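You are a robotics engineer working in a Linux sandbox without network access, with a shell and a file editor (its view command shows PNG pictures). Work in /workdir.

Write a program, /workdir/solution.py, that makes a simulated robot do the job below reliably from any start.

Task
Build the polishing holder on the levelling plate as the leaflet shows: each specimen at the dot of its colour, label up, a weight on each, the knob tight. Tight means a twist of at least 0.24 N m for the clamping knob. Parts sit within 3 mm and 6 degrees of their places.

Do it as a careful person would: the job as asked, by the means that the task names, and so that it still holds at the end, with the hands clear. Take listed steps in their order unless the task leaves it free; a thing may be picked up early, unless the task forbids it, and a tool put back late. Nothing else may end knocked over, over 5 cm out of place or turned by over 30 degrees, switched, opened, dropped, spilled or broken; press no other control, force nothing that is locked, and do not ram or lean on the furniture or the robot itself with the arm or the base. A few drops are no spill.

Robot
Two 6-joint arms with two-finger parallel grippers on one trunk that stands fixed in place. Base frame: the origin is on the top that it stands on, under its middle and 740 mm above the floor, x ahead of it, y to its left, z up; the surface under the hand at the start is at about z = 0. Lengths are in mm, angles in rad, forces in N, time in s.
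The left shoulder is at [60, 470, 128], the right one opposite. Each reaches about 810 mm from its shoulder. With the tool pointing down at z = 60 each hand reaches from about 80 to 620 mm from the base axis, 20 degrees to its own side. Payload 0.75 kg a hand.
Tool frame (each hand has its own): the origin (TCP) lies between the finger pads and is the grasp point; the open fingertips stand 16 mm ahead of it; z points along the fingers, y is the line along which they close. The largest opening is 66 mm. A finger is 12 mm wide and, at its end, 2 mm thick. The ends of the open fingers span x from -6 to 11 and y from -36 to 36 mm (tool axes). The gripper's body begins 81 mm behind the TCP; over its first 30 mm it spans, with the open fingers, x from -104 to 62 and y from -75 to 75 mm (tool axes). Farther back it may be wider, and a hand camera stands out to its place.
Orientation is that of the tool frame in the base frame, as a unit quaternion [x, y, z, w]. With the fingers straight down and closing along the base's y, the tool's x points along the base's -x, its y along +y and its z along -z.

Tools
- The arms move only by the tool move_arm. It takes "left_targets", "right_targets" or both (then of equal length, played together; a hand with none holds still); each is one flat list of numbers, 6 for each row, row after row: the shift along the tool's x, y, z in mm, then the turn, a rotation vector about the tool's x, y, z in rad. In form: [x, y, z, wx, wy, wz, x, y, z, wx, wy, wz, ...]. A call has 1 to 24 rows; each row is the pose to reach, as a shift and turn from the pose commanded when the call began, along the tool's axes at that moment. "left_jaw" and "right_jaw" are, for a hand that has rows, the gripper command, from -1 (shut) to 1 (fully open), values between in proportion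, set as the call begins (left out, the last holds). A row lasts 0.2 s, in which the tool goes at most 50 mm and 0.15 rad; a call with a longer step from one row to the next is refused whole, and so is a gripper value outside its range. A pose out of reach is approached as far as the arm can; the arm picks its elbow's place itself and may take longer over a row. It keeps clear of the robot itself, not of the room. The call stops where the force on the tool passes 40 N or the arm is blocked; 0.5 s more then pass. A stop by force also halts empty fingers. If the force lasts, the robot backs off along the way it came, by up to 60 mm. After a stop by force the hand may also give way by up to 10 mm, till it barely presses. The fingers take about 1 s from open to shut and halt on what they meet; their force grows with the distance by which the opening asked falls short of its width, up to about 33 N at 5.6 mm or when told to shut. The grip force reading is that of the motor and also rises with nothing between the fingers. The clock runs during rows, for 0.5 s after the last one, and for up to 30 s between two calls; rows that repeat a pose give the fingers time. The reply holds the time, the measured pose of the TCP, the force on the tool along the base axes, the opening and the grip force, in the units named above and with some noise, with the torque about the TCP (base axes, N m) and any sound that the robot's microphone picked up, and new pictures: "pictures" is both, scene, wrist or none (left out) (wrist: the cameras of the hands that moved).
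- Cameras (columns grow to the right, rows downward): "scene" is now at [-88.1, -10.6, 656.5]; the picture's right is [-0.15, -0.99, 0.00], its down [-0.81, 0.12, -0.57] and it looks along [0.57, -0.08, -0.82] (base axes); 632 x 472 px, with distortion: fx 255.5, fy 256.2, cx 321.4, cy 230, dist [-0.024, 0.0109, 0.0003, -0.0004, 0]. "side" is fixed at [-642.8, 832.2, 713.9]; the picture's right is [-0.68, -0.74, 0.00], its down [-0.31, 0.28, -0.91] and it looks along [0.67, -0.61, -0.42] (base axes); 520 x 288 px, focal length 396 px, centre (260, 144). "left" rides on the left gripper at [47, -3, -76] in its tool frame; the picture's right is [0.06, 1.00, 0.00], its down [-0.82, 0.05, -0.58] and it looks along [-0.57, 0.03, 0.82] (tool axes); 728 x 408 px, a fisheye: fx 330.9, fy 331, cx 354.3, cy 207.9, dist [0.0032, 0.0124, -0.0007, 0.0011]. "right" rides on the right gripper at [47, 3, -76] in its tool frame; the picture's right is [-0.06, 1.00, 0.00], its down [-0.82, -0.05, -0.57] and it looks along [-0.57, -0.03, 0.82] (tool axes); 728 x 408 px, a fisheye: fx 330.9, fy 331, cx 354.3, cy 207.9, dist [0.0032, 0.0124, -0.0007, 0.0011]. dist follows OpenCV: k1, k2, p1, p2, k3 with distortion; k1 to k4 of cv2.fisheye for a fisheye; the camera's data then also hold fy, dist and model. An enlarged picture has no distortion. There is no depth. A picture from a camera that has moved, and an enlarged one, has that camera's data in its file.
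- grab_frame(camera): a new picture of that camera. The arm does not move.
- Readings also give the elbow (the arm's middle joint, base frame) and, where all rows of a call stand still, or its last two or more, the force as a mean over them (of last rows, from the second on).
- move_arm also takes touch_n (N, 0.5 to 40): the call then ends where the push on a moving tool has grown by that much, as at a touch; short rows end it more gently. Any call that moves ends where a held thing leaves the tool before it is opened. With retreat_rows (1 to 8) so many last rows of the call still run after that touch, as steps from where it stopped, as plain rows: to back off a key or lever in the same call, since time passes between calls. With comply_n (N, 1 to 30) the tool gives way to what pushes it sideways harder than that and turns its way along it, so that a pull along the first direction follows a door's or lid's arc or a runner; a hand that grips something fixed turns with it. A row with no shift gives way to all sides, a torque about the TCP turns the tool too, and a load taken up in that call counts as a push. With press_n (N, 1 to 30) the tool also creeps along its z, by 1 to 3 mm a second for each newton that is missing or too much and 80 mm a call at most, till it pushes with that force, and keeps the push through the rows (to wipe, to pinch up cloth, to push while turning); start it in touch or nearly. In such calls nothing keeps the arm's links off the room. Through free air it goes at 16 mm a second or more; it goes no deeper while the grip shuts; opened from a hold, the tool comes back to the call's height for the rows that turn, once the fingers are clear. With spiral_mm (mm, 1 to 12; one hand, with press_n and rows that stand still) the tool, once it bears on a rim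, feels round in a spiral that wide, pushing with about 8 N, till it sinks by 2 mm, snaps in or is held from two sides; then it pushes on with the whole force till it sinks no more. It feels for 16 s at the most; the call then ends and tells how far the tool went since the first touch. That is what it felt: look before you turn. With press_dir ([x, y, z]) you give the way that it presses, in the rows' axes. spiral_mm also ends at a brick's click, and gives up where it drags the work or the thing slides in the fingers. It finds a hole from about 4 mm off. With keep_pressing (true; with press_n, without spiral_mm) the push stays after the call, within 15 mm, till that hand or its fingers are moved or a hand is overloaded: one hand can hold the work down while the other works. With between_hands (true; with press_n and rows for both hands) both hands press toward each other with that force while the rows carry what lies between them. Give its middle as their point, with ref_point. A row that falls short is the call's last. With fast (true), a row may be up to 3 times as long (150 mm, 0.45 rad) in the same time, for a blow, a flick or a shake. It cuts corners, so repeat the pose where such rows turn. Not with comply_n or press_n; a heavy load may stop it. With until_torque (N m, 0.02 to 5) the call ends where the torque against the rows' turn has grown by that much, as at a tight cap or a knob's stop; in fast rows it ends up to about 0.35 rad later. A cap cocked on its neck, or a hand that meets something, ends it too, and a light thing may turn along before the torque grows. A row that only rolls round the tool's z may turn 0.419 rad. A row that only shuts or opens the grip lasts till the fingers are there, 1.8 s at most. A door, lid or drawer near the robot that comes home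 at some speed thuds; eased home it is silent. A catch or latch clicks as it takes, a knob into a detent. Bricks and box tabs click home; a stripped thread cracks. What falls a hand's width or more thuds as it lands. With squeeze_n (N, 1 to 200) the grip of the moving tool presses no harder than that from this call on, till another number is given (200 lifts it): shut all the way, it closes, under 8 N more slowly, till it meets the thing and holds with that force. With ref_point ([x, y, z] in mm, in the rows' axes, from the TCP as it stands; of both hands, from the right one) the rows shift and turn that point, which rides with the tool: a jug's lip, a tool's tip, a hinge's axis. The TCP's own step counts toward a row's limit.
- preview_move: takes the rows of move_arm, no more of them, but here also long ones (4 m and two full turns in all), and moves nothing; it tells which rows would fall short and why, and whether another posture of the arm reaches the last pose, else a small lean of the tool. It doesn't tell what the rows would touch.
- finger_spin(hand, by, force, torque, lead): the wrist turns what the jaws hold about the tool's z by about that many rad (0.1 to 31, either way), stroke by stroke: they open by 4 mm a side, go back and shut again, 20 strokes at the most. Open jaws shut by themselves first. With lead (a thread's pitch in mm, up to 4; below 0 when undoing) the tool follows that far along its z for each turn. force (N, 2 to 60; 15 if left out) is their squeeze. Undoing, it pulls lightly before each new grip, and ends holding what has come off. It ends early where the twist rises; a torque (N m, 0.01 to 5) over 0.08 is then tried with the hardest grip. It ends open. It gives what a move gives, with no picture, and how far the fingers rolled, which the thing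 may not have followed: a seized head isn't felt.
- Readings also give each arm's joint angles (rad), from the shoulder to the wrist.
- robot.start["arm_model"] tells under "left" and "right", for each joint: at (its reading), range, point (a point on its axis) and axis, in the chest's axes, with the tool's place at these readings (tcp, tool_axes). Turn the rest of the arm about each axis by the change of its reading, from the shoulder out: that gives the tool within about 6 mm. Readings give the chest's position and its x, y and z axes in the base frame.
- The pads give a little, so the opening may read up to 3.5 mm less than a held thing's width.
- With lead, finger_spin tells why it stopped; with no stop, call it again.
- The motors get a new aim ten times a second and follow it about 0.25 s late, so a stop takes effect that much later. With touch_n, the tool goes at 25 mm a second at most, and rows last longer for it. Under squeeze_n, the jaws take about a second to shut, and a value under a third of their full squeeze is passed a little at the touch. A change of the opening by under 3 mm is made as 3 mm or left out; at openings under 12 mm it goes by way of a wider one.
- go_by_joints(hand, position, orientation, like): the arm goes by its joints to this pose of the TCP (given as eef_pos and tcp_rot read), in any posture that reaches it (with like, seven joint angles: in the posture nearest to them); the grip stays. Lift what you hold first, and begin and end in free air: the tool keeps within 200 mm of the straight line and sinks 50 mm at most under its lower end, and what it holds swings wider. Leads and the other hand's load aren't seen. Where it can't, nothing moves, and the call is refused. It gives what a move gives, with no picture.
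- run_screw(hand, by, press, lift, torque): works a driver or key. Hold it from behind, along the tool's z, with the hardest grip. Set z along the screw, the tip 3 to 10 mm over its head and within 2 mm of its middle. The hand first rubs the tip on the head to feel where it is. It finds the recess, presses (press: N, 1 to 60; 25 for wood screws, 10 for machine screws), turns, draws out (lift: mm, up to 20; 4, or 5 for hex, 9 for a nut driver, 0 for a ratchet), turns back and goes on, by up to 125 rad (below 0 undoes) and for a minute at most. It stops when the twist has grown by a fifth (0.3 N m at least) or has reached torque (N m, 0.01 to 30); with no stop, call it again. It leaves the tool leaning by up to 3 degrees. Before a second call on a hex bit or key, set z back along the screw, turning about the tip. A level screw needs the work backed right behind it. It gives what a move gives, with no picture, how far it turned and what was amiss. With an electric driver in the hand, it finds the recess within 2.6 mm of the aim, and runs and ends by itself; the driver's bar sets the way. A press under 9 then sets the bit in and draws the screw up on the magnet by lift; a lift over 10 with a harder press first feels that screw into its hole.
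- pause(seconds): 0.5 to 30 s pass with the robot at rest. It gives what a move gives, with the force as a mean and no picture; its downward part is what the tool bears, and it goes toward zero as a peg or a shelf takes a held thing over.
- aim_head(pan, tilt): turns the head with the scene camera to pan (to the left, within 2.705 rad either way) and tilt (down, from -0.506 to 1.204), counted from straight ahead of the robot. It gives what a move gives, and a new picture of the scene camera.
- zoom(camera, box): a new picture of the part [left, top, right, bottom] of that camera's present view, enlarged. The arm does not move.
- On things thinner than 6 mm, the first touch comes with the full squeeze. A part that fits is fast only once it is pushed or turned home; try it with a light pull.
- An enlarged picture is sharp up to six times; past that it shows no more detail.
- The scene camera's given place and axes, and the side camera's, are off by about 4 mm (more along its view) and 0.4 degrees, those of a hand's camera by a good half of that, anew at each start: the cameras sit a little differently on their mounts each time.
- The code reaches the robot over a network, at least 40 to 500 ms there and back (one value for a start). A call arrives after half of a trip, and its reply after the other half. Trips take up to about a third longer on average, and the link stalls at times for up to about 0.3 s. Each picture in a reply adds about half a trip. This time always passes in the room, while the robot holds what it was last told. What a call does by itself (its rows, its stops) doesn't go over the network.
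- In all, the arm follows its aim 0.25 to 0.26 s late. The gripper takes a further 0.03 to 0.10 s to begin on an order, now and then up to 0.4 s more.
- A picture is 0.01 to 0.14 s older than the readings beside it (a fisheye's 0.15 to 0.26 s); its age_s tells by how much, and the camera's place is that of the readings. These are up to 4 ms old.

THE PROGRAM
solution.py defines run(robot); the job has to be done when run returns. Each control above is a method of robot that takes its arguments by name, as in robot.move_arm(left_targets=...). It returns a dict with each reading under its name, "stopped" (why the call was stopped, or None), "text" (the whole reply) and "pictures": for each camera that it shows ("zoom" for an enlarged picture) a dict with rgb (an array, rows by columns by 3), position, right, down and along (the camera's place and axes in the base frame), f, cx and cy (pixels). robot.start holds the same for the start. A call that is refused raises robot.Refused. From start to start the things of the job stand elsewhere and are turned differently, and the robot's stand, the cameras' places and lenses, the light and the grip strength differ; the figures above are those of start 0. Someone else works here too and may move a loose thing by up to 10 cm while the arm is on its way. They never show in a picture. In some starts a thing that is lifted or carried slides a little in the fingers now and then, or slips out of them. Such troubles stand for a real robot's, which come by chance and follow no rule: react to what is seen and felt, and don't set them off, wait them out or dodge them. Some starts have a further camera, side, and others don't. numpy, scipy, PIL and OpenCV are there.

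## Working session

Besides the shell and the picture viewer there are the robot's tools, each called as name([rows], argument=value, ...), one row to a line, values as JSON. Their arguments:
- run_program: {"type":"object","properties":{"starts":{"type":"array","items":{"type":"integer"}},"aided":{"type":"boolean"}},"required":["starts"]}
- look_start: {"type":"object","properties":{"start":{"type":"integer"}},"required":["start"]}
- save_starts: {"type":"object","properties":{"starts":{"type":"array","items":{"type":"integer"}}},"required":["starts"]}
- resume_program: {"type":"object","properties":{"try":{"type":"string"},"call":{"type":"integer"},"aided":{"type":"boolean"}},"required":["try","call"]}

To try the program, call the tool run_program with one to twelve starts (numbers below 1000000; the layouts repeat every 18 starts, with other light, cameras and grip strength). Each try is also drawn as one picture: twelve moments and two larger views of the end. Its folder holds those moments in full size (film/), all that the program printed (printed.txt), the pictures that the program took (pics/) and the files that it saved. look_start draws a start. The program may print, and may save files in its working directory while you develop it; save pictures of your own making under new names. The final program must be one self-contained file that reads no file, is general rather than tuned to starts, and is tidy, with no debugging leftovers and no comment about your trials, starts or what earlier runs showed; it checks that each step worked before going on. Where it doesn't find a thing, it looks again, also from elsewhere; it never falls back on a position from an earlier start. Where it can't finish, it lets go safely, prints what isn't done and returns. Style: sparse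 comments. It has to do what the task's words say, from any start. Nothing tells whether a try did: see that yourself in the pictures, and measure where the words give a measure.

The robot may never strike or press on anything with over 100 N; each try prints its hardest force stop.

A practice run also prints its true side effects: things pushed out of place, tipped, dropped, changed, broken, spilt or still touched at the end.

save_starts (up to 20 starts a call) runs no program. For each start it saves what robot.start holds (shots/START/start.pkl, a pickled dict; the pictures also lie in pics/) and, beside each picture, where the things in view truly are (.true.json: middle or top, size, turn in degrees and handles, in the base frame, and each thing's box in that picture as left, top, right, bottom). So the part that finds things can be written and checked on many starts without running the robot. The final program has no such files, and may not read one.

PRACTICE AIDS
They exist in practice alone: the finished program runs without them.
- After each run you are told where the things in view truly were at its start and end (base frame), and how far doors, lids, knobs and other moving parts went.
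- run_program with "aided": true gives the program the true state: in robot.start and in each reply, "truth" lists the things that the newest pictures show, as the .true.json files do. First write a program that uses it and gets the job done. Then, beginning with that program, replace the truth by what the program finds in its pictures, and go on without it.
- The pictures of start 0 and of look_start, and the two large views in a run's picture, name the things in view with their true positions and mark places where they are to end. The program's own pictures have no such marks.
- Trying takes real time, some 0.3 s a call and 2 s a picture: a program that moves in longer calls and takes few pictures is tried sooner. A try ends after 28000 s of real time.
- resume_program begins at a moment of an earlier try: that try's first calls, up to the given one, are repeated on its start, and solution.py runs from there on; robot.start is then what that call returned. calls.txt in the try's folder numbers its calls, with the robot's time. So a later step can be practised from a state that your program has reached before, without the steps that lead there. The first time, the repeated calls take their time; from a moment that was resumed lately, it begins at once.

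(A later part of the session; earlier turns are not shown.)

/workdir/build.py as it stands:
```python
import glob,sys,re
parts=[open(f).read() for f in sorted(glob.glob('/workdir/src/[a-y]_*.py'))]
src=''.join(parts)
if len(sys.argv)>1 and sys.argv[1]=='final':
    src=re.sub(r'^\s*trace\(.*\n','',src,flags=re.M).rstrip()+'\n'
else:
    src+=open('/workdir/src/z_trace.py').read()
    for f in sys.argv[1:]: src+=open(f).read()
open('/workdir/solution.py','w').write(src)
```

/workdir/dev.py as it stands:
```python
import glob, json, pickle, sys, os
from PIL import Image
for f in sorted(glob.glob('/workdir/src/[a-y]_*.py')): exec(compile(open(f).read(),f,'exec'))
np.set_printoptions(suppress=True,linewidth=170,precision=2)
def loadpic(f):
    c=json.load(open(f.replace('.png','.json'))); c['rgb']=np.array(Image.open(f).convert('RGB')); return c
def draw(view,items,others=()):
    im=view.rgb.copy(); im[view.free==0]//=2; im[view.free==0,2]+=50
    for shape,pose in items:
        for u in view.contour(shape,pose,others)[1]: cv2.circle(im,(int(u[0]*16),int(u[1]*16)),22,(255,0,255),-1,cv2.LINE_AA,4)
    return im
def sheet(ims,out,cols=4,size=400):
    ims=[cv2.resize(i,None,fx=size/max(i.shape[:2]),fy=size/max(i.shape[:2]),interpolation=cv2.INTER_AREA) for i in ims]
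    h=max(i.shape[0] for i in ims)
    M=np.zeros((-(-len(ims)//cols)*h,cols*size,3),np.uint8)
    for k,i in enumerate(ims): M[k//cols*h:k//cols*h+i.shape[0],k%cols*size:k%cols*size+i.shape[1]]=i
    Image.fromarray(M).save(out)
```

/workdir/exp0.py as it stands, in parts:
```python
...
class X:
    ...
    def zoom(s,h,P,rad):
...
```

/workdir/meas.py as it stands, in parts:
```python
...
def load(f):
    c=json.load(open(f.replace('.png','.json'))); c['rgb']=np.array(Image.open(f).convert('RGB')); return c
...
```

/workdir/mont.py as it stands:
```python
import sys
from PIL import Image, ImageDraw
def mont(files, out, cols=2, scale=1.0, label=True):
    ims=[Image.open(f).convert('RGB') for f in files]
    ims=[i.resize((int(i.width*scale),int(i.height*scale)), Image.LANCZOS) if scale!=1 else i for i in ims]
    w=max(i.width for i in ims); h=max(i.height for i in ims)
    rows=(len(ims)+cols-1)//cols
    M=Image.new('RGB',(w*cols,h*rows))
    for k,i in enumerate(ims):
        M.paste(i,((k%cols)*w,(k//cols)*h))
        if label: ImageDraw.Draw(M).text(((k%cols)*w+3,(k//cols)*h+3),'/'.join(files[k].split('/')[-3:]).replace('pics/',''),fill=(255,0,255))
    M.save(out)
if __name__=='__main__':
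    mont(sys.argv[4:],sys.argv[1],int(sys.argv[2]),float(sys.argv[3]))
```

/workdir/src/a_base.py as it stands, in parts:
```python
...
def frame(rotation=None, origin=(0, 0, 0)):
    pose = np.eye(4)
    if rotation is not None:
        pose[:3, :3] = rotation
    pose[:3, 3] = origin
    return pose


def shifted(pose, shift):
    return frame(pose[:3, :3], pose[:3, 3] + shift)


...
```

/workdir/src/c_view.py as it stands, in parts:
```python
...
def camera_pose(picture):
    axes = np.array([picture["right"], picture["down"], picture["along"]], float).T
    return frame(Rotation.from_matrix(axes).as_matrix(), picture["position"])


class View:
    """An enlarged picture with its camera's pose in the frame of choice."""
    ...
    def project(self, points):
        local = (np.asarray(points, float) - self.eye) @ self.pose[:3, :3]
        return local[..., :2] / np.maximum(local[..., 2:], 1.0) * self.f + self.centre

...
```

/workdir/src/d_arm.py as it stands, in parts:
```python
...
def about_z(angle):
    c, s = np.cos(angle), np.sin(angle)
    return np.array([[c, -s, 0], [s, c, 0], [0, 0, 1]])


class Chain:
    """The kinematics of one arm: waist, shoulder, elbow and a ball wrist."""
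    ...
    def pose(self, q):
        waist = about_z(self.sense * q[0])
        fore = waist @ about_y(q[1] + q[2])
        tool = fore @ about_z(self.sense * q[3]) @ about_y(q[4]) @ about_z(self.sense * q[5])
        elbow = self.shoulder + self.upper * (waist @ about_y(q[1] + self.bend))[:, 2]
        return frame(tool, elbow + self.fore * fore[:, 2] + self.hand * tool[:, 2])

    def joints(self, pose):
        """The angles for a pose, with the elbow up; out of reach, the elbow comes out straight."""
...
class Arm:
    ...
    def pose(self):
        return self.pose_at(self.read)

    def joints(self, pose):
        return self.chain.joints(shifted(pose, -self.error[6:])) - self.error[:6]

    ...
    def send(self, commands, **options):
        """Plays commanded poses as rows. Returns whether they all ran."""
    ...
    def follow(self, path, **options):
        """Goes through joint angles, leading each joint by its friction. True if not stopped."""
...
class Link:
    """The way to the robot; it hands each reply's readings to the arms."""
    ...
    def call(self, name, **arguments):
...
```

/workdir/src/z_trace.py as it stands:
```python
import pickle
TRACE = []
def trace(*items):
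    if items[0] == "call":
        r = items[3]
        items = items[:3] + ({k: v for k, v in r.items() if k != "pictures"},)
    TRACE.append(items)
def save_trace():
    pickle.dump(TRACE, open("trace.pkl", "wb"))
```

View /workdir/v/a.png

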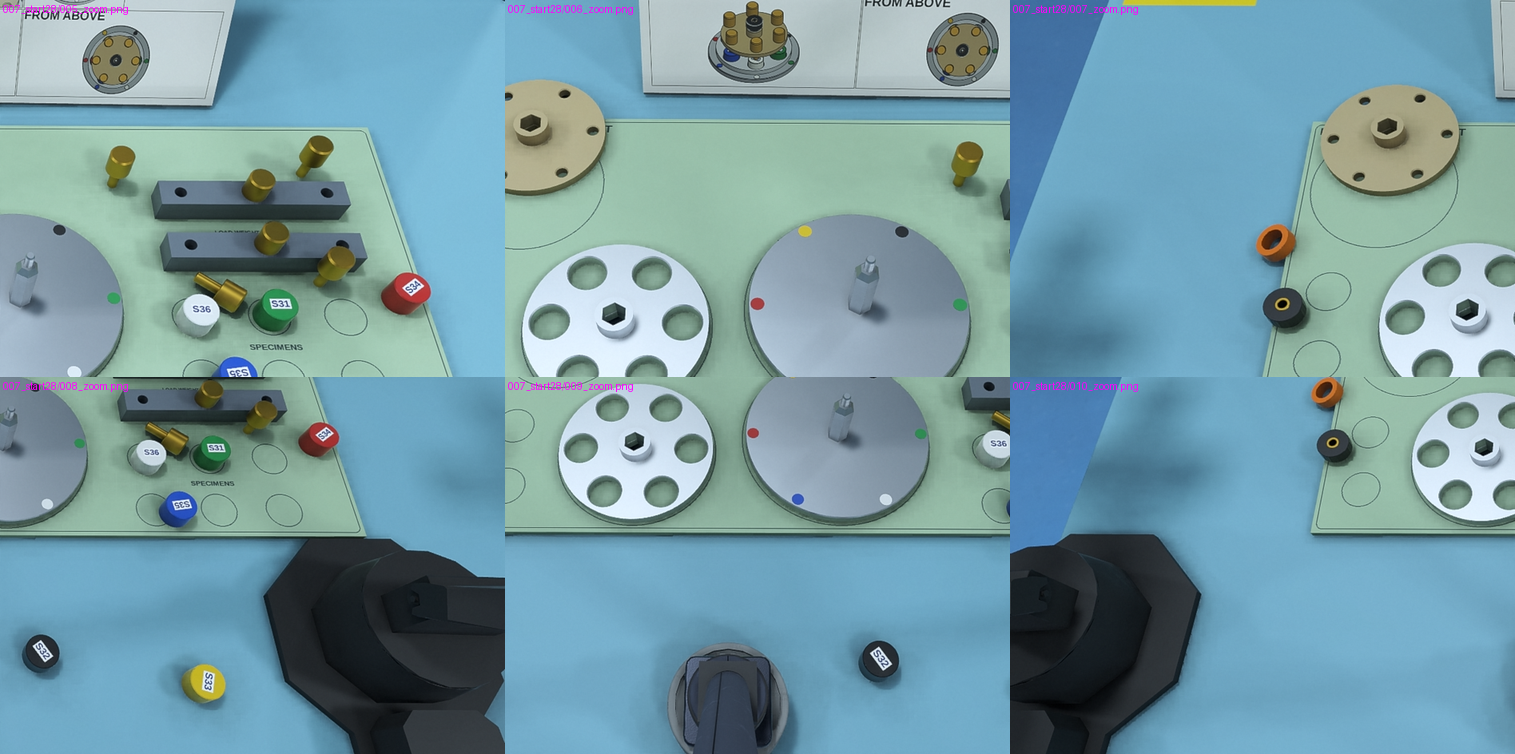

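View /workdir/v/b.png

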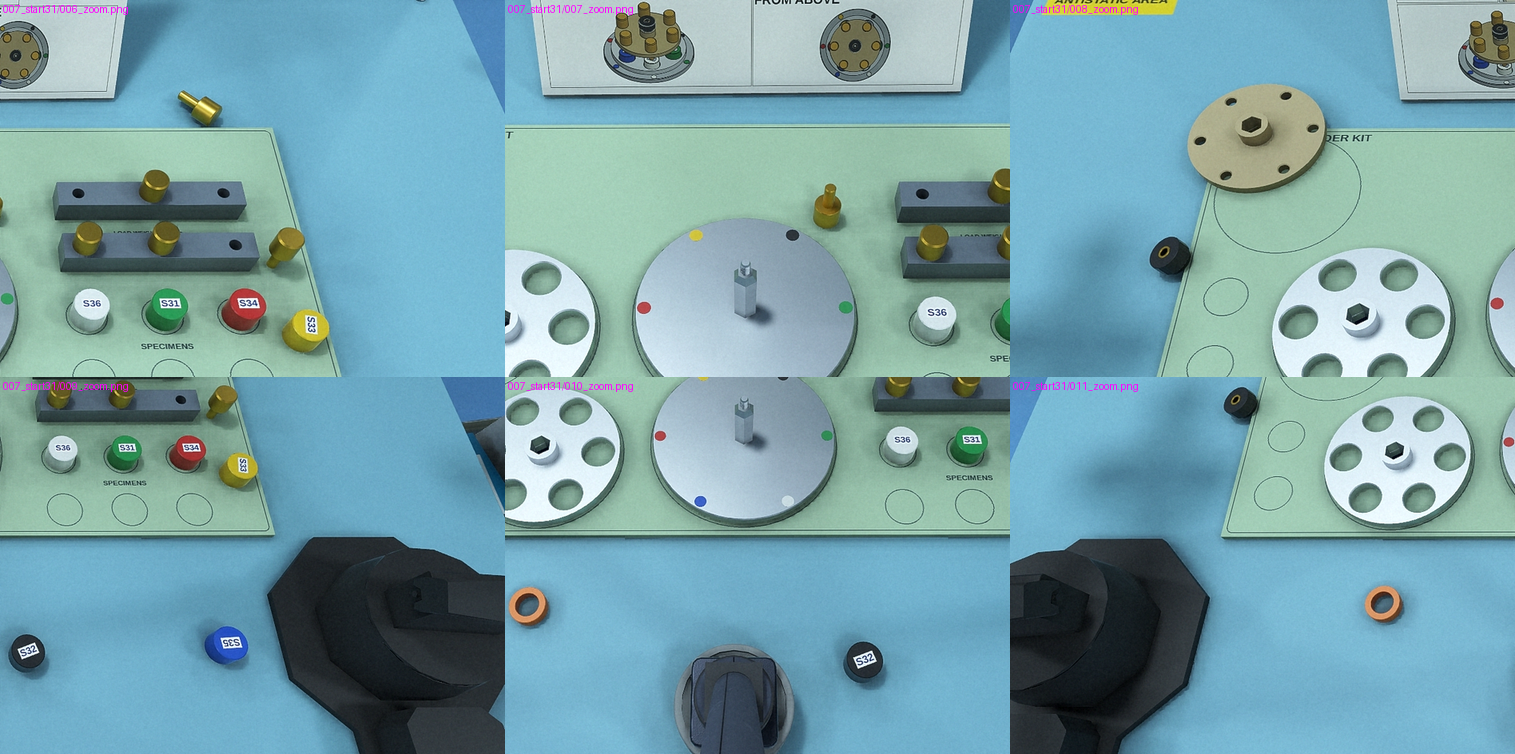

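```bash
cd /workdir && python3 mont.py v/a.png 6 0.42 $(for i in $(seq 0 17); do echo shots/$i/pics/000_scene.png; done) && python3 - <<'EOF'
import json
t=json.load(open('/workdir/shots/15/pics/000_scene.true.json'))
print(type(t), t.keys() if isinstance(t,dict) else len(t))
for x in (t['things'] if isinstance(t,dict) else t): print(json.dumps(x)[:330])
EOF
```

```text
<class 'dict'> dict_keys(['time_s', 'things'])
{"name": "specimen disc", "centre": [253.0, 195.0, 20.0], "size": [156.0, 156.0, 24.0], "yaw": -90.0, "tilt": 0, "foot_top_z": [8.0, 32.0], "box": [228, 228, 287, 280]}
{"name": "guide disc", "centre": [461.0, 364.0, 19.0], "size": [136.0, 136.0, 22.0], "yaw": -112.0, "tilt": 0, "foot_top_z": [8.0, 30.0], "box": [195, 174, 240, 209]}
{"name": "spacer ring", "centre": [92.0, 147.0, 6.0], "size": [34.0, 32.0, 12.0], "yaw": -21.0, "tilt": 0, "foot_top_z": [0.0, 12.0], "box": [258, 307, 273, 322]}
{"name": "green specimen", "centre": [216.0, -241.0, 20.0], "size": [32.0, 32.0, 24.0], "yaw": 54.0, "tilt": 0, "foot_top_z": [8.0, 32.0], "box": [417, 267, 432, 282]}
{"name": "load weight", "centre": [344.0, -95.0, 33.0], "size": [24.0, 24.0, 46.0], "yaw": 15.0, "tilt": 153, "foot_top_z": [5.0, 61.0], "box": [360, 219, 372, 235]}
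{"name": "black specimen", "centre": [66.0, -56.0, 12.0], "size": [32.0, 32.0, 24.0], "yaw": 174.0, "tilt": 0, "foot_top_z": [0.0, 24.0], "box": [344, 322, 359, 340]}
{"name": "load weight", "centre": [320.0, -240.0, 32.0], "size": [24.0, 24.0, 46.0], "yaw": -90.0, "tilt": 0, "foot_top_z": [9.0, 55.0], "box": [416, 229, 427, 241]}
{"name": "yellow specimen", "centre": [99.0, -291.0, 12.0], "size": [32.0, 32.0, 24.0], "yaw": -73.0, "tilt": 0, "foot_top_z": [0.0, 24.0], "box": [443, 315, 461, 332]}
{"name": "load weight", "centre": [320.0, -310.0, 32.0], "size": [24.0, 24.0, 46.0], "yaw": -90.0, "tilt": 0, "foot_top_z": [9.0, 55.0], "box": [441, 231, 454, 242]}
{"name": "red specimen", "centre": [189.0, -342.0, 20.0], "size": [32.0, 32.0, 24.0], "yaw": 9.0, "tilt": 0, "foot_top_z": [8.0, 32.0], "box": [458, 279, 475, 295]}
{"name": "load weight", "centre": [472.0, -137.0, 20.0], "size": [24.0, 24.0, 46.0], "yaw": -23.0, "tilt": 90, "foot_top_z": [6.0, 34.0], "box": [371, 192, 387, 202]}
{"name": "blue specimen", "centre": [55.0, -165.0, 12.0], "size": [32.0, 32.0, 24.0], "yaw": -175.0, "tilt": 0, "foot_top_z": [0.0, 24.0], "box": [391, 330, 407, 348]}
{"name": "load weight", "centre": [380.0, -240.0, 32.0], "size": [24.0, 24.0, 46.0], "yaw": -90.0, "tilt": 0, "foot_top_z": [9.0, 55.0], "box": [413, 212, 424, 223]}
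{"name": "white specimen", "centre": [258.0, -170.0, 20.0], "size": [32.0, 32.0, 24.0], "yaw": -90.0, "tilt": 0, "foot_top_z": [8.0, 32.0], "box": [388, 251, 402, 265]}
{"name": "load weight", "centre": [380.0, -310.0, 32.0], "size": [24.0, 24.0, 46.0], "yaw": -90.0, "tilt": 0, "foot_top_z": [9.0, 55.0], "box": [438, 213, 449, 224]}
{"name": "clamping knob", "centre": [296.0, 349.0, 17.0], "size": [34.0, 32.0, 18.0], "yaw": 67.0, "tilt": 0, "foot_top_z": [8.0, 26.0], "box": [199, 228, 213, 241]}
```

View /workdir/v/a.png

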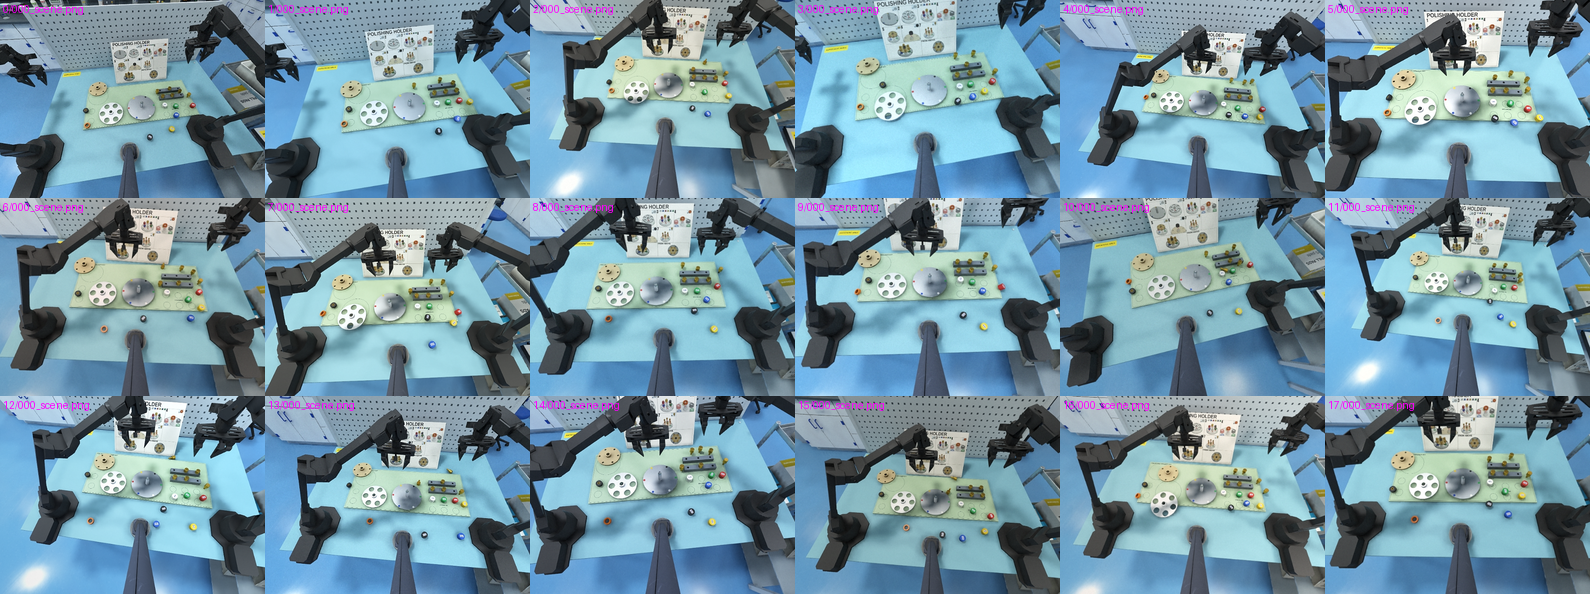

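```bash
cd /workdir && cat > an1.py <<'EOF'
from dev import *
import glob
st=pickle.load(open('shots/0/start.pkl','rb'))
np.set_printoptions(precision=1)
for d in sorted(glob.glob('runs/007_*')):
    T=pickle.load(open(d+'/trace.pkl','rb'))
    for side in ('left','right'):
        ch=Chain(st['arm_model'][side],st['chest position'])
        F=[t for t in T if t[0]=='follow' and t[1]==side]
        groups=[];
        for t in F:
            if abs(t[3][-1]-t[2]).max()>.15: groups.append([])
            elif groups: groups[-1].append(t)
        rows=[]
        for g in groups:
            if len(g)<8: continue
            p=ch.pose(g[0][5])[:3,3]-ch.shoulder; r=np.hypot(*p[:2])
            mv=np.array([t[5]-t[2] for t in g]); z=np.array([t[4]-t[5] for t in g])*1e3
            h=[];c=[];sd=[]
            for j in range(6):
                up=z[mv[:,j]>.003,j]; dn=z[mv[:,j]<-.003,j]
                if len(up) and len(dn): h.append((up.mean()-dn.mean())/2); c.append((up.mean()+dn.mean())/2); sd.append(np.r_[up-up.mean(),dn-dn.mean()].std())
                else: h.append(np.nan); c.append(np.nan); sd.append(np.nan)
            rows.append((r,h,c,sd))
        for r,h,c,sd in sorted(rows)[::2]: print(d[-2:],side[0],int(r),'h',np.array(h),'c',np.array(c),'sd',np.array(sd))
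EOF
python3 an1.py
```

```text
28 l 272 h [0.8 8.9 7.7 1.4 2.5 1.5] c [-1.5 -0.1 -2.   6.8  0.6 -4.7] sd [2.3 1.7 1.4 2.1 2.1 2.6]
28 l 349 h [2.5 9.5 8.4 1.4 2.2 0.9] c [-2.2 -5.3  0.3  4.2 -0.7 -2.9] sd [1.9 2.1 2.4 2.2 1.4 3.3]
28 l 449 h [ 2.  12.6  9.9  0.8  2.2  2.8] c [ -2.4 -13.4   0.7  13.3  -2.8  -4.2] sd [1.2 2.  2.6 2.2 3.3 2.4]
28 r 254 h [2.1 7.8 7.1 2.6 2.9 1. ] c [ 0.9 -2.5 -2.7 -2.4  3.1  0.3] sd [2.1 1.9 1.8 2.1 2.  2.5]
28 r 357 h [ 1.7 10.4  6.3  2.5  3.1  2.1] c [-1.2 -5.  -0.9  0.4  0.4 -3.2] sd [1.1 1.8 2.5 1.7 2.1 2.4]
28 r 431 h [ 3.2 12.5  6.4  2.1  1.7  2.3] c [  0.7 -11.3   3.8   4.9  -4.3  -1.6] sd [1.2 1.9 2.8 1.4 1.8 2.7]
31 l 273 h [1.6 8.9 7.8 1.5 2.2 1.4] c [  7.2   5.1  -9.4 -11.8   7.1  10.8] sd [2.1 2.8 2.5 1.7 3.7 1.8]
31 l 348 h [ 1.2 11.4  7.6  1.7  2.3  2.9] c [  5.6   1.4  -8.9 -15.8   3.9   9.1] sd [2.4 3.  3.5 2.3 2.5 3.3]
31 l 449 h [ 2.2 14.   9.1  2.   2.6  1.5] c [  0.3   1.8 -10.9  -2.1   5.6   0.8] sd [1.6 2.6 4.1 2.3 3.6 2.1]
31 r 254 h [1.6 8.7 7.7 2.  2.7 0.3] c [ 7.3  0.  -4.2 -9.6  2.2  7.6] sd [1.4 2.  2.7 1.7 2.3 3.1]
31 r 357 h [ 2.5 10.8  7.3  1.8  3.6  1.1] c [ 1.1 -3.3 -0.7 -5.2 -0.4  1.1] sd [2.  2.5 2.3 2.2 2.8 3.8]
31 r 432 h [ 2.8 13.4  7.5  1.5  4.1  0.9] c [-1.9 -5.6  2.5  1.2 -1.3 -0.9] sd [1.8 2.9 3.2 1.7 2.2 2.2]
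33 l 273 h [1.5 6.7 8.  1.3 2.2 1. ] c [  4.9   4.5  -9.8 -12.    7.2   6.4] sd [2.  2.9 2.2 2.5 2.5 2.8]
33 l 347 h [ 2.2 10.2  7.2  2.2  3.1  2.4] c [  8.9   1.2  -9.4 -14.9   6.1  11.9] sd [1.2 2.2 2.9 2.8 2.8 4. ]
33 l 449 h [ 2.6 12.9  6.8  1.9  2.2  1.8] c [-0.7 -0.2 -5.5 -0.7  4.8 -1.1] sd [1.4 4.4 5.5 1.9 3.8 2.7]
33 r 255 h [2.1 7.  8.1 1.5 2.9 2.7] c [ 2.3 -0.6 -1.2 -6.4  0.1  3.4] sd [2.2 2.5 3.  1.7 2.7 3. ]
33 r 357 h [ 1.6 10.   7.6  0.9  1.9  1.6] c [-1.4 -5.   0.4 -2.4 -1.2  0.1] sd [1.6 2.2 2.6 2.1 2.7 3.6]
33 r 429 h [ 1.9 11.2  5.6  1.9  1.1  1.8] c [-0.2 -7.9  0.3  2.8 -0.8 -1.2] sd [1.4 4.  7.3 1.7 4.8 1.6]
34 l 273 h [1.4 8.9 6.9 1.5 0.9 0.9] c [  9.    5.8  -9.7 -12.4   7.   10.3] sd [4.1 2.9 2.4 1.2 2.1 4. ]
34 l 349 h [ 0.9 10.1  6.2  2.   1.6  1.9] c [  8.6   3.  -11.1 -13.9   5.2  11.7] sd [2.3 2.5 4.3 2.2 3.7 4.2]
34 l 449 h [ 1.3 12.8  7.   1.7  2.2  2.8] c [ 0.6  1.1 -8.  -1.   4.3 -0.2] sd [1.6 2.4 3.9 1.5 4.3 2.3]
34 r 254 h [2.5 7.7 7.9 2.1 2.5 0.7] c [  4.1  -0.1  -4.9 -10.6   4.2   6.3] sd [2.9 2.2 1.5 1.9 2.2 3.7]
34 r 357 h [ 2.3 11.2  7.1  2.   1.3  1.6] c [ 1.9 -5.   0.3 -6.2 -0.4  2.1] sd [1.4 2.1 2.7 2.3 2.5 3.4]
34 r 431 h [ 1.8 14.   8.8  1.5  1.9  0.9] c [-2.1 -9.1  0.2 -0.  -0.7 -2.5] sd [1.  2.2 3.3 2.1 2.1 3. ]
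```

```bash
cd /workdir && cat > e2.py <<'EOF'
DOWN=np.diag([-1.,1,-1])
def run(robot):
    link=Link(robot); rng=np.random.default_rng(3)
    def go(arm,T):
        a,b=arm.read,arm.joints(T); n=int(abs(b-a).max()/.08)+2
        arm.follow([a+(b-a)*(.5-.5*np.cos(np.pi*k/n)) for k in range(1,n+1)]+[b])
    for arm in link.arms:
        s=-arm.chain.sense
        go(arm,frame(DOWN,(300,480*s,300)))
    link.call('aim_head',pan=0,tilt=1.1); c=robot.grab_frame(camera='scene')['pictures']['scene']
    v=View(c,camera_pose(c))
    for x0,x1 in ((230,560),(-30,300)):
        for y0,y1 in ((-510,-110),(-220,180),(70,470)):
            u=v.project([[x,y,z] for x in(x0,x1) for y in (y0,y1) for z in (0,50)])
            robot.zoom(camera='scene',box=[int(a) for a in np.r_[np.maximum(u.min(0),0),np.minimum(u.max(0),[632,472])]])
    arm=link.arms[1]
    T=frame(about_z(1.1)@DOWN,(250,-50,170)); go(arm,T)
    def note(tag): trace('note',tag,arm.read,arm.chain.joints(arm.command))
    note('go')
    for k in range(3): link.call('pause',seconds=.5); note('pause')
    for k in range(4): arm.send([arm.command]); note('still1')
    for k in range(3): arm.send([arm.command]*5); note('still5')
    for k in range(6): arm.send([shifted(arm.command,[0,0,-3])]); note('down3')
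    for k in range(6): arm.send([shifted(arm.command,[1,0,0])]); note('x+1')
    for k in range(6): arm.send([shifted(arm.command,[0,1,0])]); note('y+1')
    for k in range(3): link.call('pause',seconds=2); note('pause2')
    save_trace()
EOF
python3 build.py e2.py
```

```text
(no output)
```

run_program(starts=[18,19,20,21,23,24,25])

```text
start 18: the program ran to its end; ended at 44 s after 42 calls; force stops 0; side effects: none; picture: runs/008_start18/film.png
truly, at the start (base frame, mm): specimen disc middle [253.0, 95.0, 20.0], turned -90.0 degrees; guide disc middle [476.0, 194.0, 19.0], turned -10.0 degrees; spacer ring middle [187.0, 243.0, 14.0], turned 102.0 degrees; green specimen middle [241.0, -344.0, 20.0], turned -94.0 degrees; load weight middle [320.0, -270.0, 32.0], turned -90.0 degrees; black specimen middle [66.0, -125.0, 12.0], turned -125.0 degrees; load weight middle [320.0, -340.0, 32.0], turned -90.0 degrees; yellow specimen middle [94.0, -267.0, 12.0], turned -125.0 degrees; load weight middle [309.0, -462.0, 31.0], turned -19.0 degrees; red specimen middle [229.0, -463.0, 20.0], turned 69.0 degrees; load weight middle [369.0, -245.0, 32.0], turned 12.0 degrees; blue specimen middle [175.0, -323.0, 20.0], turned -101.0 degrees; load weight middle [380.0, -340.0, 32.0], turned -90.0 degrees; white specimen middle [258.0, -270.0, 20.0], turned -90.0 degrees; load weight middle [348.0, -408.0, 31.0], turned -169.0 degrees; clamping knob middle [291.0, 262.0, 17.0], turned 83.0 degrees
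truly, at the end (base frame, mm): specimen disc middle [253.0, 95.0, 20.0], turned -90.0 degrees; guide disc middle [476.0, 194.0, 19.0], turned -10.0 degrees; spacer ring middle [187.0, 243.0, 14.0], turned 102.0 degrees; green specimen middle [241.0, -344.0, 20.0], turned -94.0 degrees; load weight middle [320.0, -270.0, 32.0], turned -90.0 degrees; black specimen middle [66.0, -125.0, 12.0], turned -125.0 degrees; load weight middle [320.0, -340.0, 32.0], turned -90.0 degrees; yellow specimen middle [94.0, -267.0, 12.0], turned -125.0 degrees; load weight middle [309.0, -462.0, 31.0], turned -19.0 degrees; red specimen middle [229.0, -463.0, 20.0], turned 69.0 degrees; load weight middle [369.0, -245.0, 32.0], turned 12.0 degrees; blue specimen middle [175.0, -323.0, 20.0], turned -101.0 degrees; load weight middle [380.0, -340.0, 32.0], turned -90.0 degrees; white specimen middle [258.0, -270.0, 20.0], turned -90.0 degrees; load weight middle [348.0, -408.0, 31.0], turned -169.0 degrees; clamping knob middle [291.0, 262.0, 17.0], turned 83.0 degrees

start 19: the program ran to its end; ended at 55 s after 42 calls; force stops 0; side effects: none; picture: runs/008_start19/film.png
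truly, at the start (base frame, mm): specimen disc middle [253.0, 95.0, 20.0], turned -90.0 degrees; guide disc middle [447.0, 237.0, 19.0], turned 128.0 degrees; spacer ring middle [209.0, 257.0, 14.0], turned 81.0 degrees; green specimen middle [258.0, -340.0, 20.0], turned -90.0 degrees; load weight middle [320.0, -270.0, 32.0], turned -90.0 degrees; black specimen middle [99.0, -234.0, 12.0], turned -4.0 degrees; load weight middle [320.0, -340.0, 32.0], turned -90.0 degrees; yellow specimen middle [242.0, -469.0, 20.0], turned -132.0 degrees; load weight middle [320.0, -410.0, 32.0], turned -90.0 degrees; red specimen middle [258.0, -410.0, 20.0], turned -90.0 degrees; load weight middle [397.0, -162.0, 31.0], turned 177.0 degrees; blue specimen middle [151.0, -355.0, 16.0], turned 152.0 degrees; load weight middle [418.0, -337.0, 31.0], turned -19.0 degrees; white specimen middle [258.0, -270.0, 20.0], turned -90.0 degrees; load weight middle [380.0, -410.0, 32.0], turned -90.0 degrees; clamping knob middle [294.0, 237.0, 17.0], turned -139.0 degrees
truly, at the end (base frame, mm): specimen disc middle [253.0, 95.0, 20.0], turned -90.0 degrees; guide disc middle [447.0, 237.0, 19.0], turned 128.0 degrees; spacer ring middle [209.0, 257.0, 14.0], turned 81.0 degrees; green specimen middle [258.0, -340.0, 20.0], turned -90.0 degrees; load weight middle [320.0, -270.0, 32.0], turned -90.0 degrees; black specimen middle [99.0, -234.0, 12.0], turned -4.0 degrees; load weight middle [320.0, -340.0, 32.0], turned -90.0 degrees; yellow specimen middle [242.0, -469.0, 20.0], turned -132.0 degrees; load weight middle [320.0, -410.0, 32.0], turned -90.0 degrees; red specimen middle [258.0, -410.0, 20.0], turned -90.0 degrees; load weight middle [397.0, -162.0, 31.0], turned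 177.0 degrees; blue specimen middle [151.0, -355.0, 16.0], turned 152.0 degrees; load weight middle [418.0, -337.0, 31.0], turned -19.0 degrees; white specimen middle [258.0, -270.0, 20.0], turned -90.0 degrees; load weight middle [380.0, -410.0, 32.0], turned -90.0 degrees; clamping knob middle [294.0, 237.0, 17.0], turned -139.0 degrees

start 20: the program ran to its end; ended at 46 s after 42 calls; force stops 0; side effects: none; picture: runs/008_start20/film.png
truly, at the start (base frame, mm): specimen disc middle [210.0, 189.0, 20.0], turned -92.0 degrees; guide disc middle [435.0, 311.0, 19.0], turned -120.0 degrees; spacer ring middle [213.0, 349.0, 14.0], turned 31.0 degrees; green specimen middle [225.0, -238.0, 20.0], turned -168.0 degrees; load weight middle [320.0, -170.0, 32.0], turned -90.0 degrees; black specimen middle [118.0, -156.0, 12.0], turned 150.0 degrees; load weight middle [320.0, -240.0, 32.0], turned -90.0 degrees; yellow specimen middle [205.0, -383.0, 20.0], turned 104.0 degrees; load weight middle [320.0, -310.0, 32.0], turned -90.0 degrees; red specimen middle [295.0, -377.0, 20.0], turned -88.0 degrees; load weight middle [380.0, -170.0, 32.0], turned -90.0 degrees; blue specimen middle [88.0, -244.0, 12.0], turned 32.0 degrees; load weight middle [462.0, -264.0, 31.0], turned -57.0 degrees; white specimen middle [274.0, -161.0, 20.0], turned 75.0 degrees; load weight middle [360.0, -386.0, 31.0], turned -114.0 degrees; clamping knob middle [274.0, 380.0, 14.0], turned 136.0 degrees
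truly, at the end (base frame, mm): specimen disc middle [210.0, 189.0, 20.0], turned -92.0 degrees; guide disc middle [435.0, 311.0, 19.0], turned -120.0 degrees; spacer ring middle [213.0, 349.0, 14.0], turned 31.0 degrees; green specimen middle [225.0, -238.0, 20.0], turned -168.0 degrees; load weight middle [320.0, -170.0, 32.0], turned -90.0 degrees; black specimen middle [118.0, -156.0, 12.0], turned 150.0 degrees; load weight middle [320.0, -240.0, 32.0], turned -90.0 degrees; yellow specimen middle [205.0, -383.0, 20.0], turned 104.0 degrees; load weight middle [320.0, -310.0, 32.0], turned -90.0 degrees; red specimen middle [295.0, -377.0, 20.0], turned -88.0 degrees; load weight middle [380.0, -170.0, 32.0], turned -90.0 degrees; blue specimen middle [88.0, -244.0, 12.0], turned 32.0 degrees; load weight middle [462.0, -264.0, 31.0], turned -57.0 degrees; white specimen middle [274.0, -161.0, 20.0], turned 75.0 degrees; load weight middle [360.0, -386.0, 31.0], turned -114.0 degrees; clamping knob middle [274.0, 380.0, 14.0], turned 136.0 degrees

start 21: the program ran to its end; ended at 60 s after 42 calls; force stops 0; side effects: none; picture: runs/008_start21/film.png
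truly, at the start (base frame, mm): specimen disc middle [213.0, 145.0, 20.0], turned 167.0 degrees; guide disc middle [494.0, 270.0, 18.0], turned 147.0 degrees; spacer ring middle [230.0, 295.0, 14.0], turned 163.0 degrees; green specimen middle [263.0, -282.0, 20.0], turned 92.0 degrees; load weight middle [320.0, -220.0, 32.0], turned -90.0 degrees; black specimen middle [177.0, -190.0, 20.0], turned -58.0 degrees; load weight middle [320.0, -290.0, 32.0], turned -90.0 degrees; yellow specimen middle [209.0, -340.0, 20.0], turned -17.0 degrees; load weight middle [311.0, -431.0, 31.0], turned 16.0 degrees; red specimen middle [261.0, -404.0, 20.0], turned -143.0 degrees; load weight middle [460.0, -247.0, 31.0], turned 159.0 degrees; blue specimen middle [189.0, -271.0, 20.0], turned 12.0 degrees; load weight middle [380.0, -290.0, 32.0], turned -90.0 degrees; white specimen middle [258.0, -220.0, 20.0], turned -90.0 degrees; load weight middle [460.0, -355.0, 31.0], turned -127.0 degrees; clamping knob middle [339.0, 181.0, 17.0], turned -78.0 degrees
truly, at the end (base frame, mm): specimen disc middle [213.0, 145.0, 20.0], turned 167.0 degrees; guide disc middle [494.0, 270.0, 18.0], turned 147.0 degrees; spacer ring middle [230.0, 295.0, 14.0], turned 163.0 degrees; green specimen middle [263.0, -282.0, 20.0], turned 92.0 degrees; load weight middle [320.0, -220.0, 32.0], turned -90.0 degrees; black specimen middle [177.0, -190.0, 20.0], turned -58.0 degrees; load weight middle [320.0, -290.0, 32.0], turned -90.0 degrees; yellow specimen middle [209.0, -340.0, 20.0], turned -17.0 degrees; load weight middle [311.0, -431.0, 31.0], turned 16.0 degrees; red specimen middle [261.0, -404.0, 20.0], turned -143.0 degrees; load weight middle [460.0, -247.0, 31.0],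 turned 159.0 degrees; blue specimen middle [189.0, -271.0, 20.0], turned 12.0 degrees; load weight middle [380.0, -290.0, 32.0], turned -90.0 degrees; white specimen middle [258.0, -220.0, 20.0], turned -90.0 degrees; load weight middle [460.0, -355.0, 31.0], turned -127.0 degrees; clamping knob middle [339.0, 181.0, 17.0], turned -78.0 degrees

start 23: the program ran to its end; ended at 47 s after 42 calls; force stops 0; side effects: none; picture: runs/008_start23/film.png
truly, at the start (base frame, mm): specimen disc middle [210.0, 197.0, 20.0], turned 103.0 degrees; guide disc middle [402.0, 327.0, 19.0], turned 109.0 degrees; spacer ring middle [191.0, 361.0, 14.0], turned 153.0 degrees; green specimen middle [254.0, -259.0, 20.0], turned -19.0 degrees; load weight middle [320.0, -170.0, 32.0], turned -90.0 degrees; black specimen middle [170.0, -170.0, 20.0], turned 57.0 degrees; load weight middle [320.0, -240.0, 32.0], turned -90.0 degrees; yellow specimen middle [176.0, -386.0, 20.0], turned 15.0 degrees; load weight middle [330.0, -358.0, 31.0], turned -141.0 degrees; red specimen middle [225.0, -342.0, 20.0], turned -88.0 degrees; load weight middle [408.0, -192.0, 31.0], turned 63.0 degrees; blue specimen middle [154.0, -261.0, 17.0], turned 54.0 degrees; load weight middle [442.0, -287.0, 31.0], turned -31.0 degrees; white specimen middle [258.0, -170.0, 20.0], turned -90.0 degrees; load weight middle [399.0, -370.0, 31.0], turned -80.0 degrees; clamping knob middle [277.0, 376.0, 15.0], turned 58.0 degrees
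truly, at the end (base frame, mm): specimen disc middle [210.0, 197.0, 20.0], turned 103.0 degrees; guide disc middle [402.0, 327.0, 19.0], turned 109.0 degrees; spacer ring middle [191.0, 361.0, 14.0], turned 153.0 degrees; green specimen middle [254.0, -259.0, 20.0], turned -19.0 degrees; load weight middle [320.0, -170.0, 32.0], turned -90.0 degrees; black specimen middle [170.0, -170.0, 20.0], turned 57.0 degrees; load weight middle [320.0, -240.0, 32.0], turned -90.0 degrees; yellow specimen middle [176.0, -386.0, 20.0], turned 15.0 degrees; load weight middle [330.0, -358.0, 31.0], turned -141.0 degrees; red specimen middle [225.0, -342.0, 20.0], turned -88.0 degrees; load weight middle [408.0, -192.0, 31.0], turned 63.0 degrees; blue specimen middle [154.0, -261.0, 17.0], turned 54.0 degrees; load weight middle [442.0, -287.0, 31.0], turned -31.0 degrees; white specimen middle [258.0, -170.0, 20.0], turned -90.0 degrees; load weight middle [399.0, -370.0, 31.0], turned -80.0 degrees; clamping knob middle [277.0, 376.0, 15.0], turned 58.0 degrees

start 24: the program ran to its end; ended at 51 s after 42 calls; force stops 0; side effects: none; picture: runs/008_start24/film.png
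truly, at the start (base frame, mm): specimen disc middle [253.0, 195.0, 20.0], turned -90.0 degrees; guide disc middle [461.0, 348.0, 19.0], turned -49.0 degrees; spacer ring middle [52.0, 158.0, 6.0], turned -97.0 degrees; green specimen middle [226.0, -288.0, 20.0], turned -32.0 degrees; load weight middle [316.0, -134.0, 31.0], turned 65.0 degrees; black specimen middle [111.0, -38.0, 12.0], turned -43.0 degrees; load weight middle [320.0, -240.0, 32.0], turned -90.0 degrees; yellow specimen middle [178.0, -350.0, 20.0], turned -118.0 degrees; load weight middle [340.0, -371.0, 31.0], turned 98.0 degrees; red specimen middle [276.0, -360.0, 20.0], turned -56.0 degrees; load weight middle [458.0, -164.0, 31.0], turned -53.0 degrees; blue specimen middle [122.0, -286.0, 12.0], turned -102.0 degrees; load weight middle [437.0, -277.0, 31.0], turned -161.0 degrees; white specimen middle [266.0, -172.0, 20.0], turned 86.0 degrees; load weight middle [407.0, -342.0, 31.0], turned 70.0 degrees; clamping knob middle [244.0, 334.0, 17.0], turned 66.0 degrees
truly, at the end (base frame, mm): specimen disc middle [253.0, 195.0, 20.0], turned -90.0 degrees; guide disc middle [461.0, 348.0, 19.0], turned -49.0 degrees; spacer ring middle [52.0, 158.0, 6.0], turned -97.0 degrees; green specimen middle [226.0, -288.0, 20.0], turned -32.0 degrees; load weight middle [316.0, -134.0, 31.0], turned 65.0 degrees; black specimen middle [111.0, -38.0, 12.0], turned -43.0 degrees; load weight middle [320.0, -240.0, 32.0], turned -90.0 degrees; yellow specimen middle [178.0, -350.0, 20.0], turned -118.0 degrees; load weight middle [340.0, -371.0, 31.0], turned 98.0 degrees; red specimen middle [276.0, -360.0, 20.0], turned -56.0 degrees; load weight middle [458.0, -164.0, 31.0], turned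 -53.0 degrees; blue specimen middle [122.0, -286.0, 12.0], turned -102.0 degrees; load weight middle [437.0, -277.0, 31.0], turned -161.0 degrees; white specimen middle [266.0, -172.0, 20.0], turned 86.0 degrees; load weight middle [407.0, -342.0, 31.0], turned 70.0 degrees; clamping knob middle [244.0, 334.0, 17.0], turned 66.0 degrees

start 25: the program ran to its end; ended at 58 s after 42 calls; force stops 0; side effects: none; picture: runs/008_start25/film.png
truly, at the start (base frame, mm): specimen disc middle [212.0, 253.0, 20.0], turned 180.0 degrees; guide disc middle [471.0, 367.0, 19.0], turned 71.0 degrees; spacer ring middle [237.0, 426.0, 12.0], turned -98.0 degrees; green specimen middle [258.0, -190.0, 20.0], turned -90.0 degrees; load weight middle [320.0, -120.0, 32.0], turned -90.0 degrees; black specimen middle [188.0, -168.0, 20.0], turned 162.0 degrees; load weight middle [320.0, -190.0, 32.0], turned -90.0 degrees; yellow specimen middle [154.0, -305.0, 17.0], turned -52.0 degrees; load weight middle [331.0, -336.0, 31.0], turned -138.0 degrees; red specimen middle [216.0, -351.0, 17.0], turned -60.0 degrees; load weight middle [359.0, -86.0, 31.0], turned 92.0 degrees; blue specimen middle [46.0, -169.0, 12.0], turned -76.0 degrees; load weight middle [432.0, -228.0, 31.0], turned -9.0 degrees; white specimen middle [258.0, -120.0, 20.0], turned -90.0 degrees; load weight middle [427.0, -306.0, 31.0], turned 25.0 degrees; clamping knob middle [285.0, 375.0, 17.0], turned -90.0 degrees
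truly, at the end (base frame, mm): specimen disc middle [212.0, 253.0, 20.0], turned 180.0 degrees; guide disc middle [471.0, 367.0, 19.0], turned 71.0 degrees; spacer ring middle [237.0, 426.0, 12.0], turned -98.0 degrees; green specimen middle [258.0, -190.0, 20.0], turned -90.0 degrees; load weight middle [320.0, -120.0, 32.0], turned -90.0 degrees; black specimen middle [188.0, -168.0, 20.0], turned 162.0 degrees; load weight middle [320.0, -190.0, 32.0], turned -90.0 degrees; yellow specimen middle [154.0, -305.0, 17.0], turned -52.0 degrees; load weight middle [331.0, -336.0, 31.0], turned -138.0 degrees; red specimen middle [216.0, -351.0, 17.0], turned -60.0 degrees; load weight middle [359.0, -86.0, 31.0], turned 92.0 degrees; blue specimen middle [46.0, -169.0, 12.0], turned -76.0 degrees; load weight middle [432.0, -228.0, 31.0], turned -9.0 degrees; white specimen middle [258.0, -120.0, 20.0], turned -90.0 degrees; load weight middle [427.0, -306.0, 31.0], turned 25.0 degrees; clamping knob middle [285.0, 375.0, 17.0], turned -90.0 degrees
```

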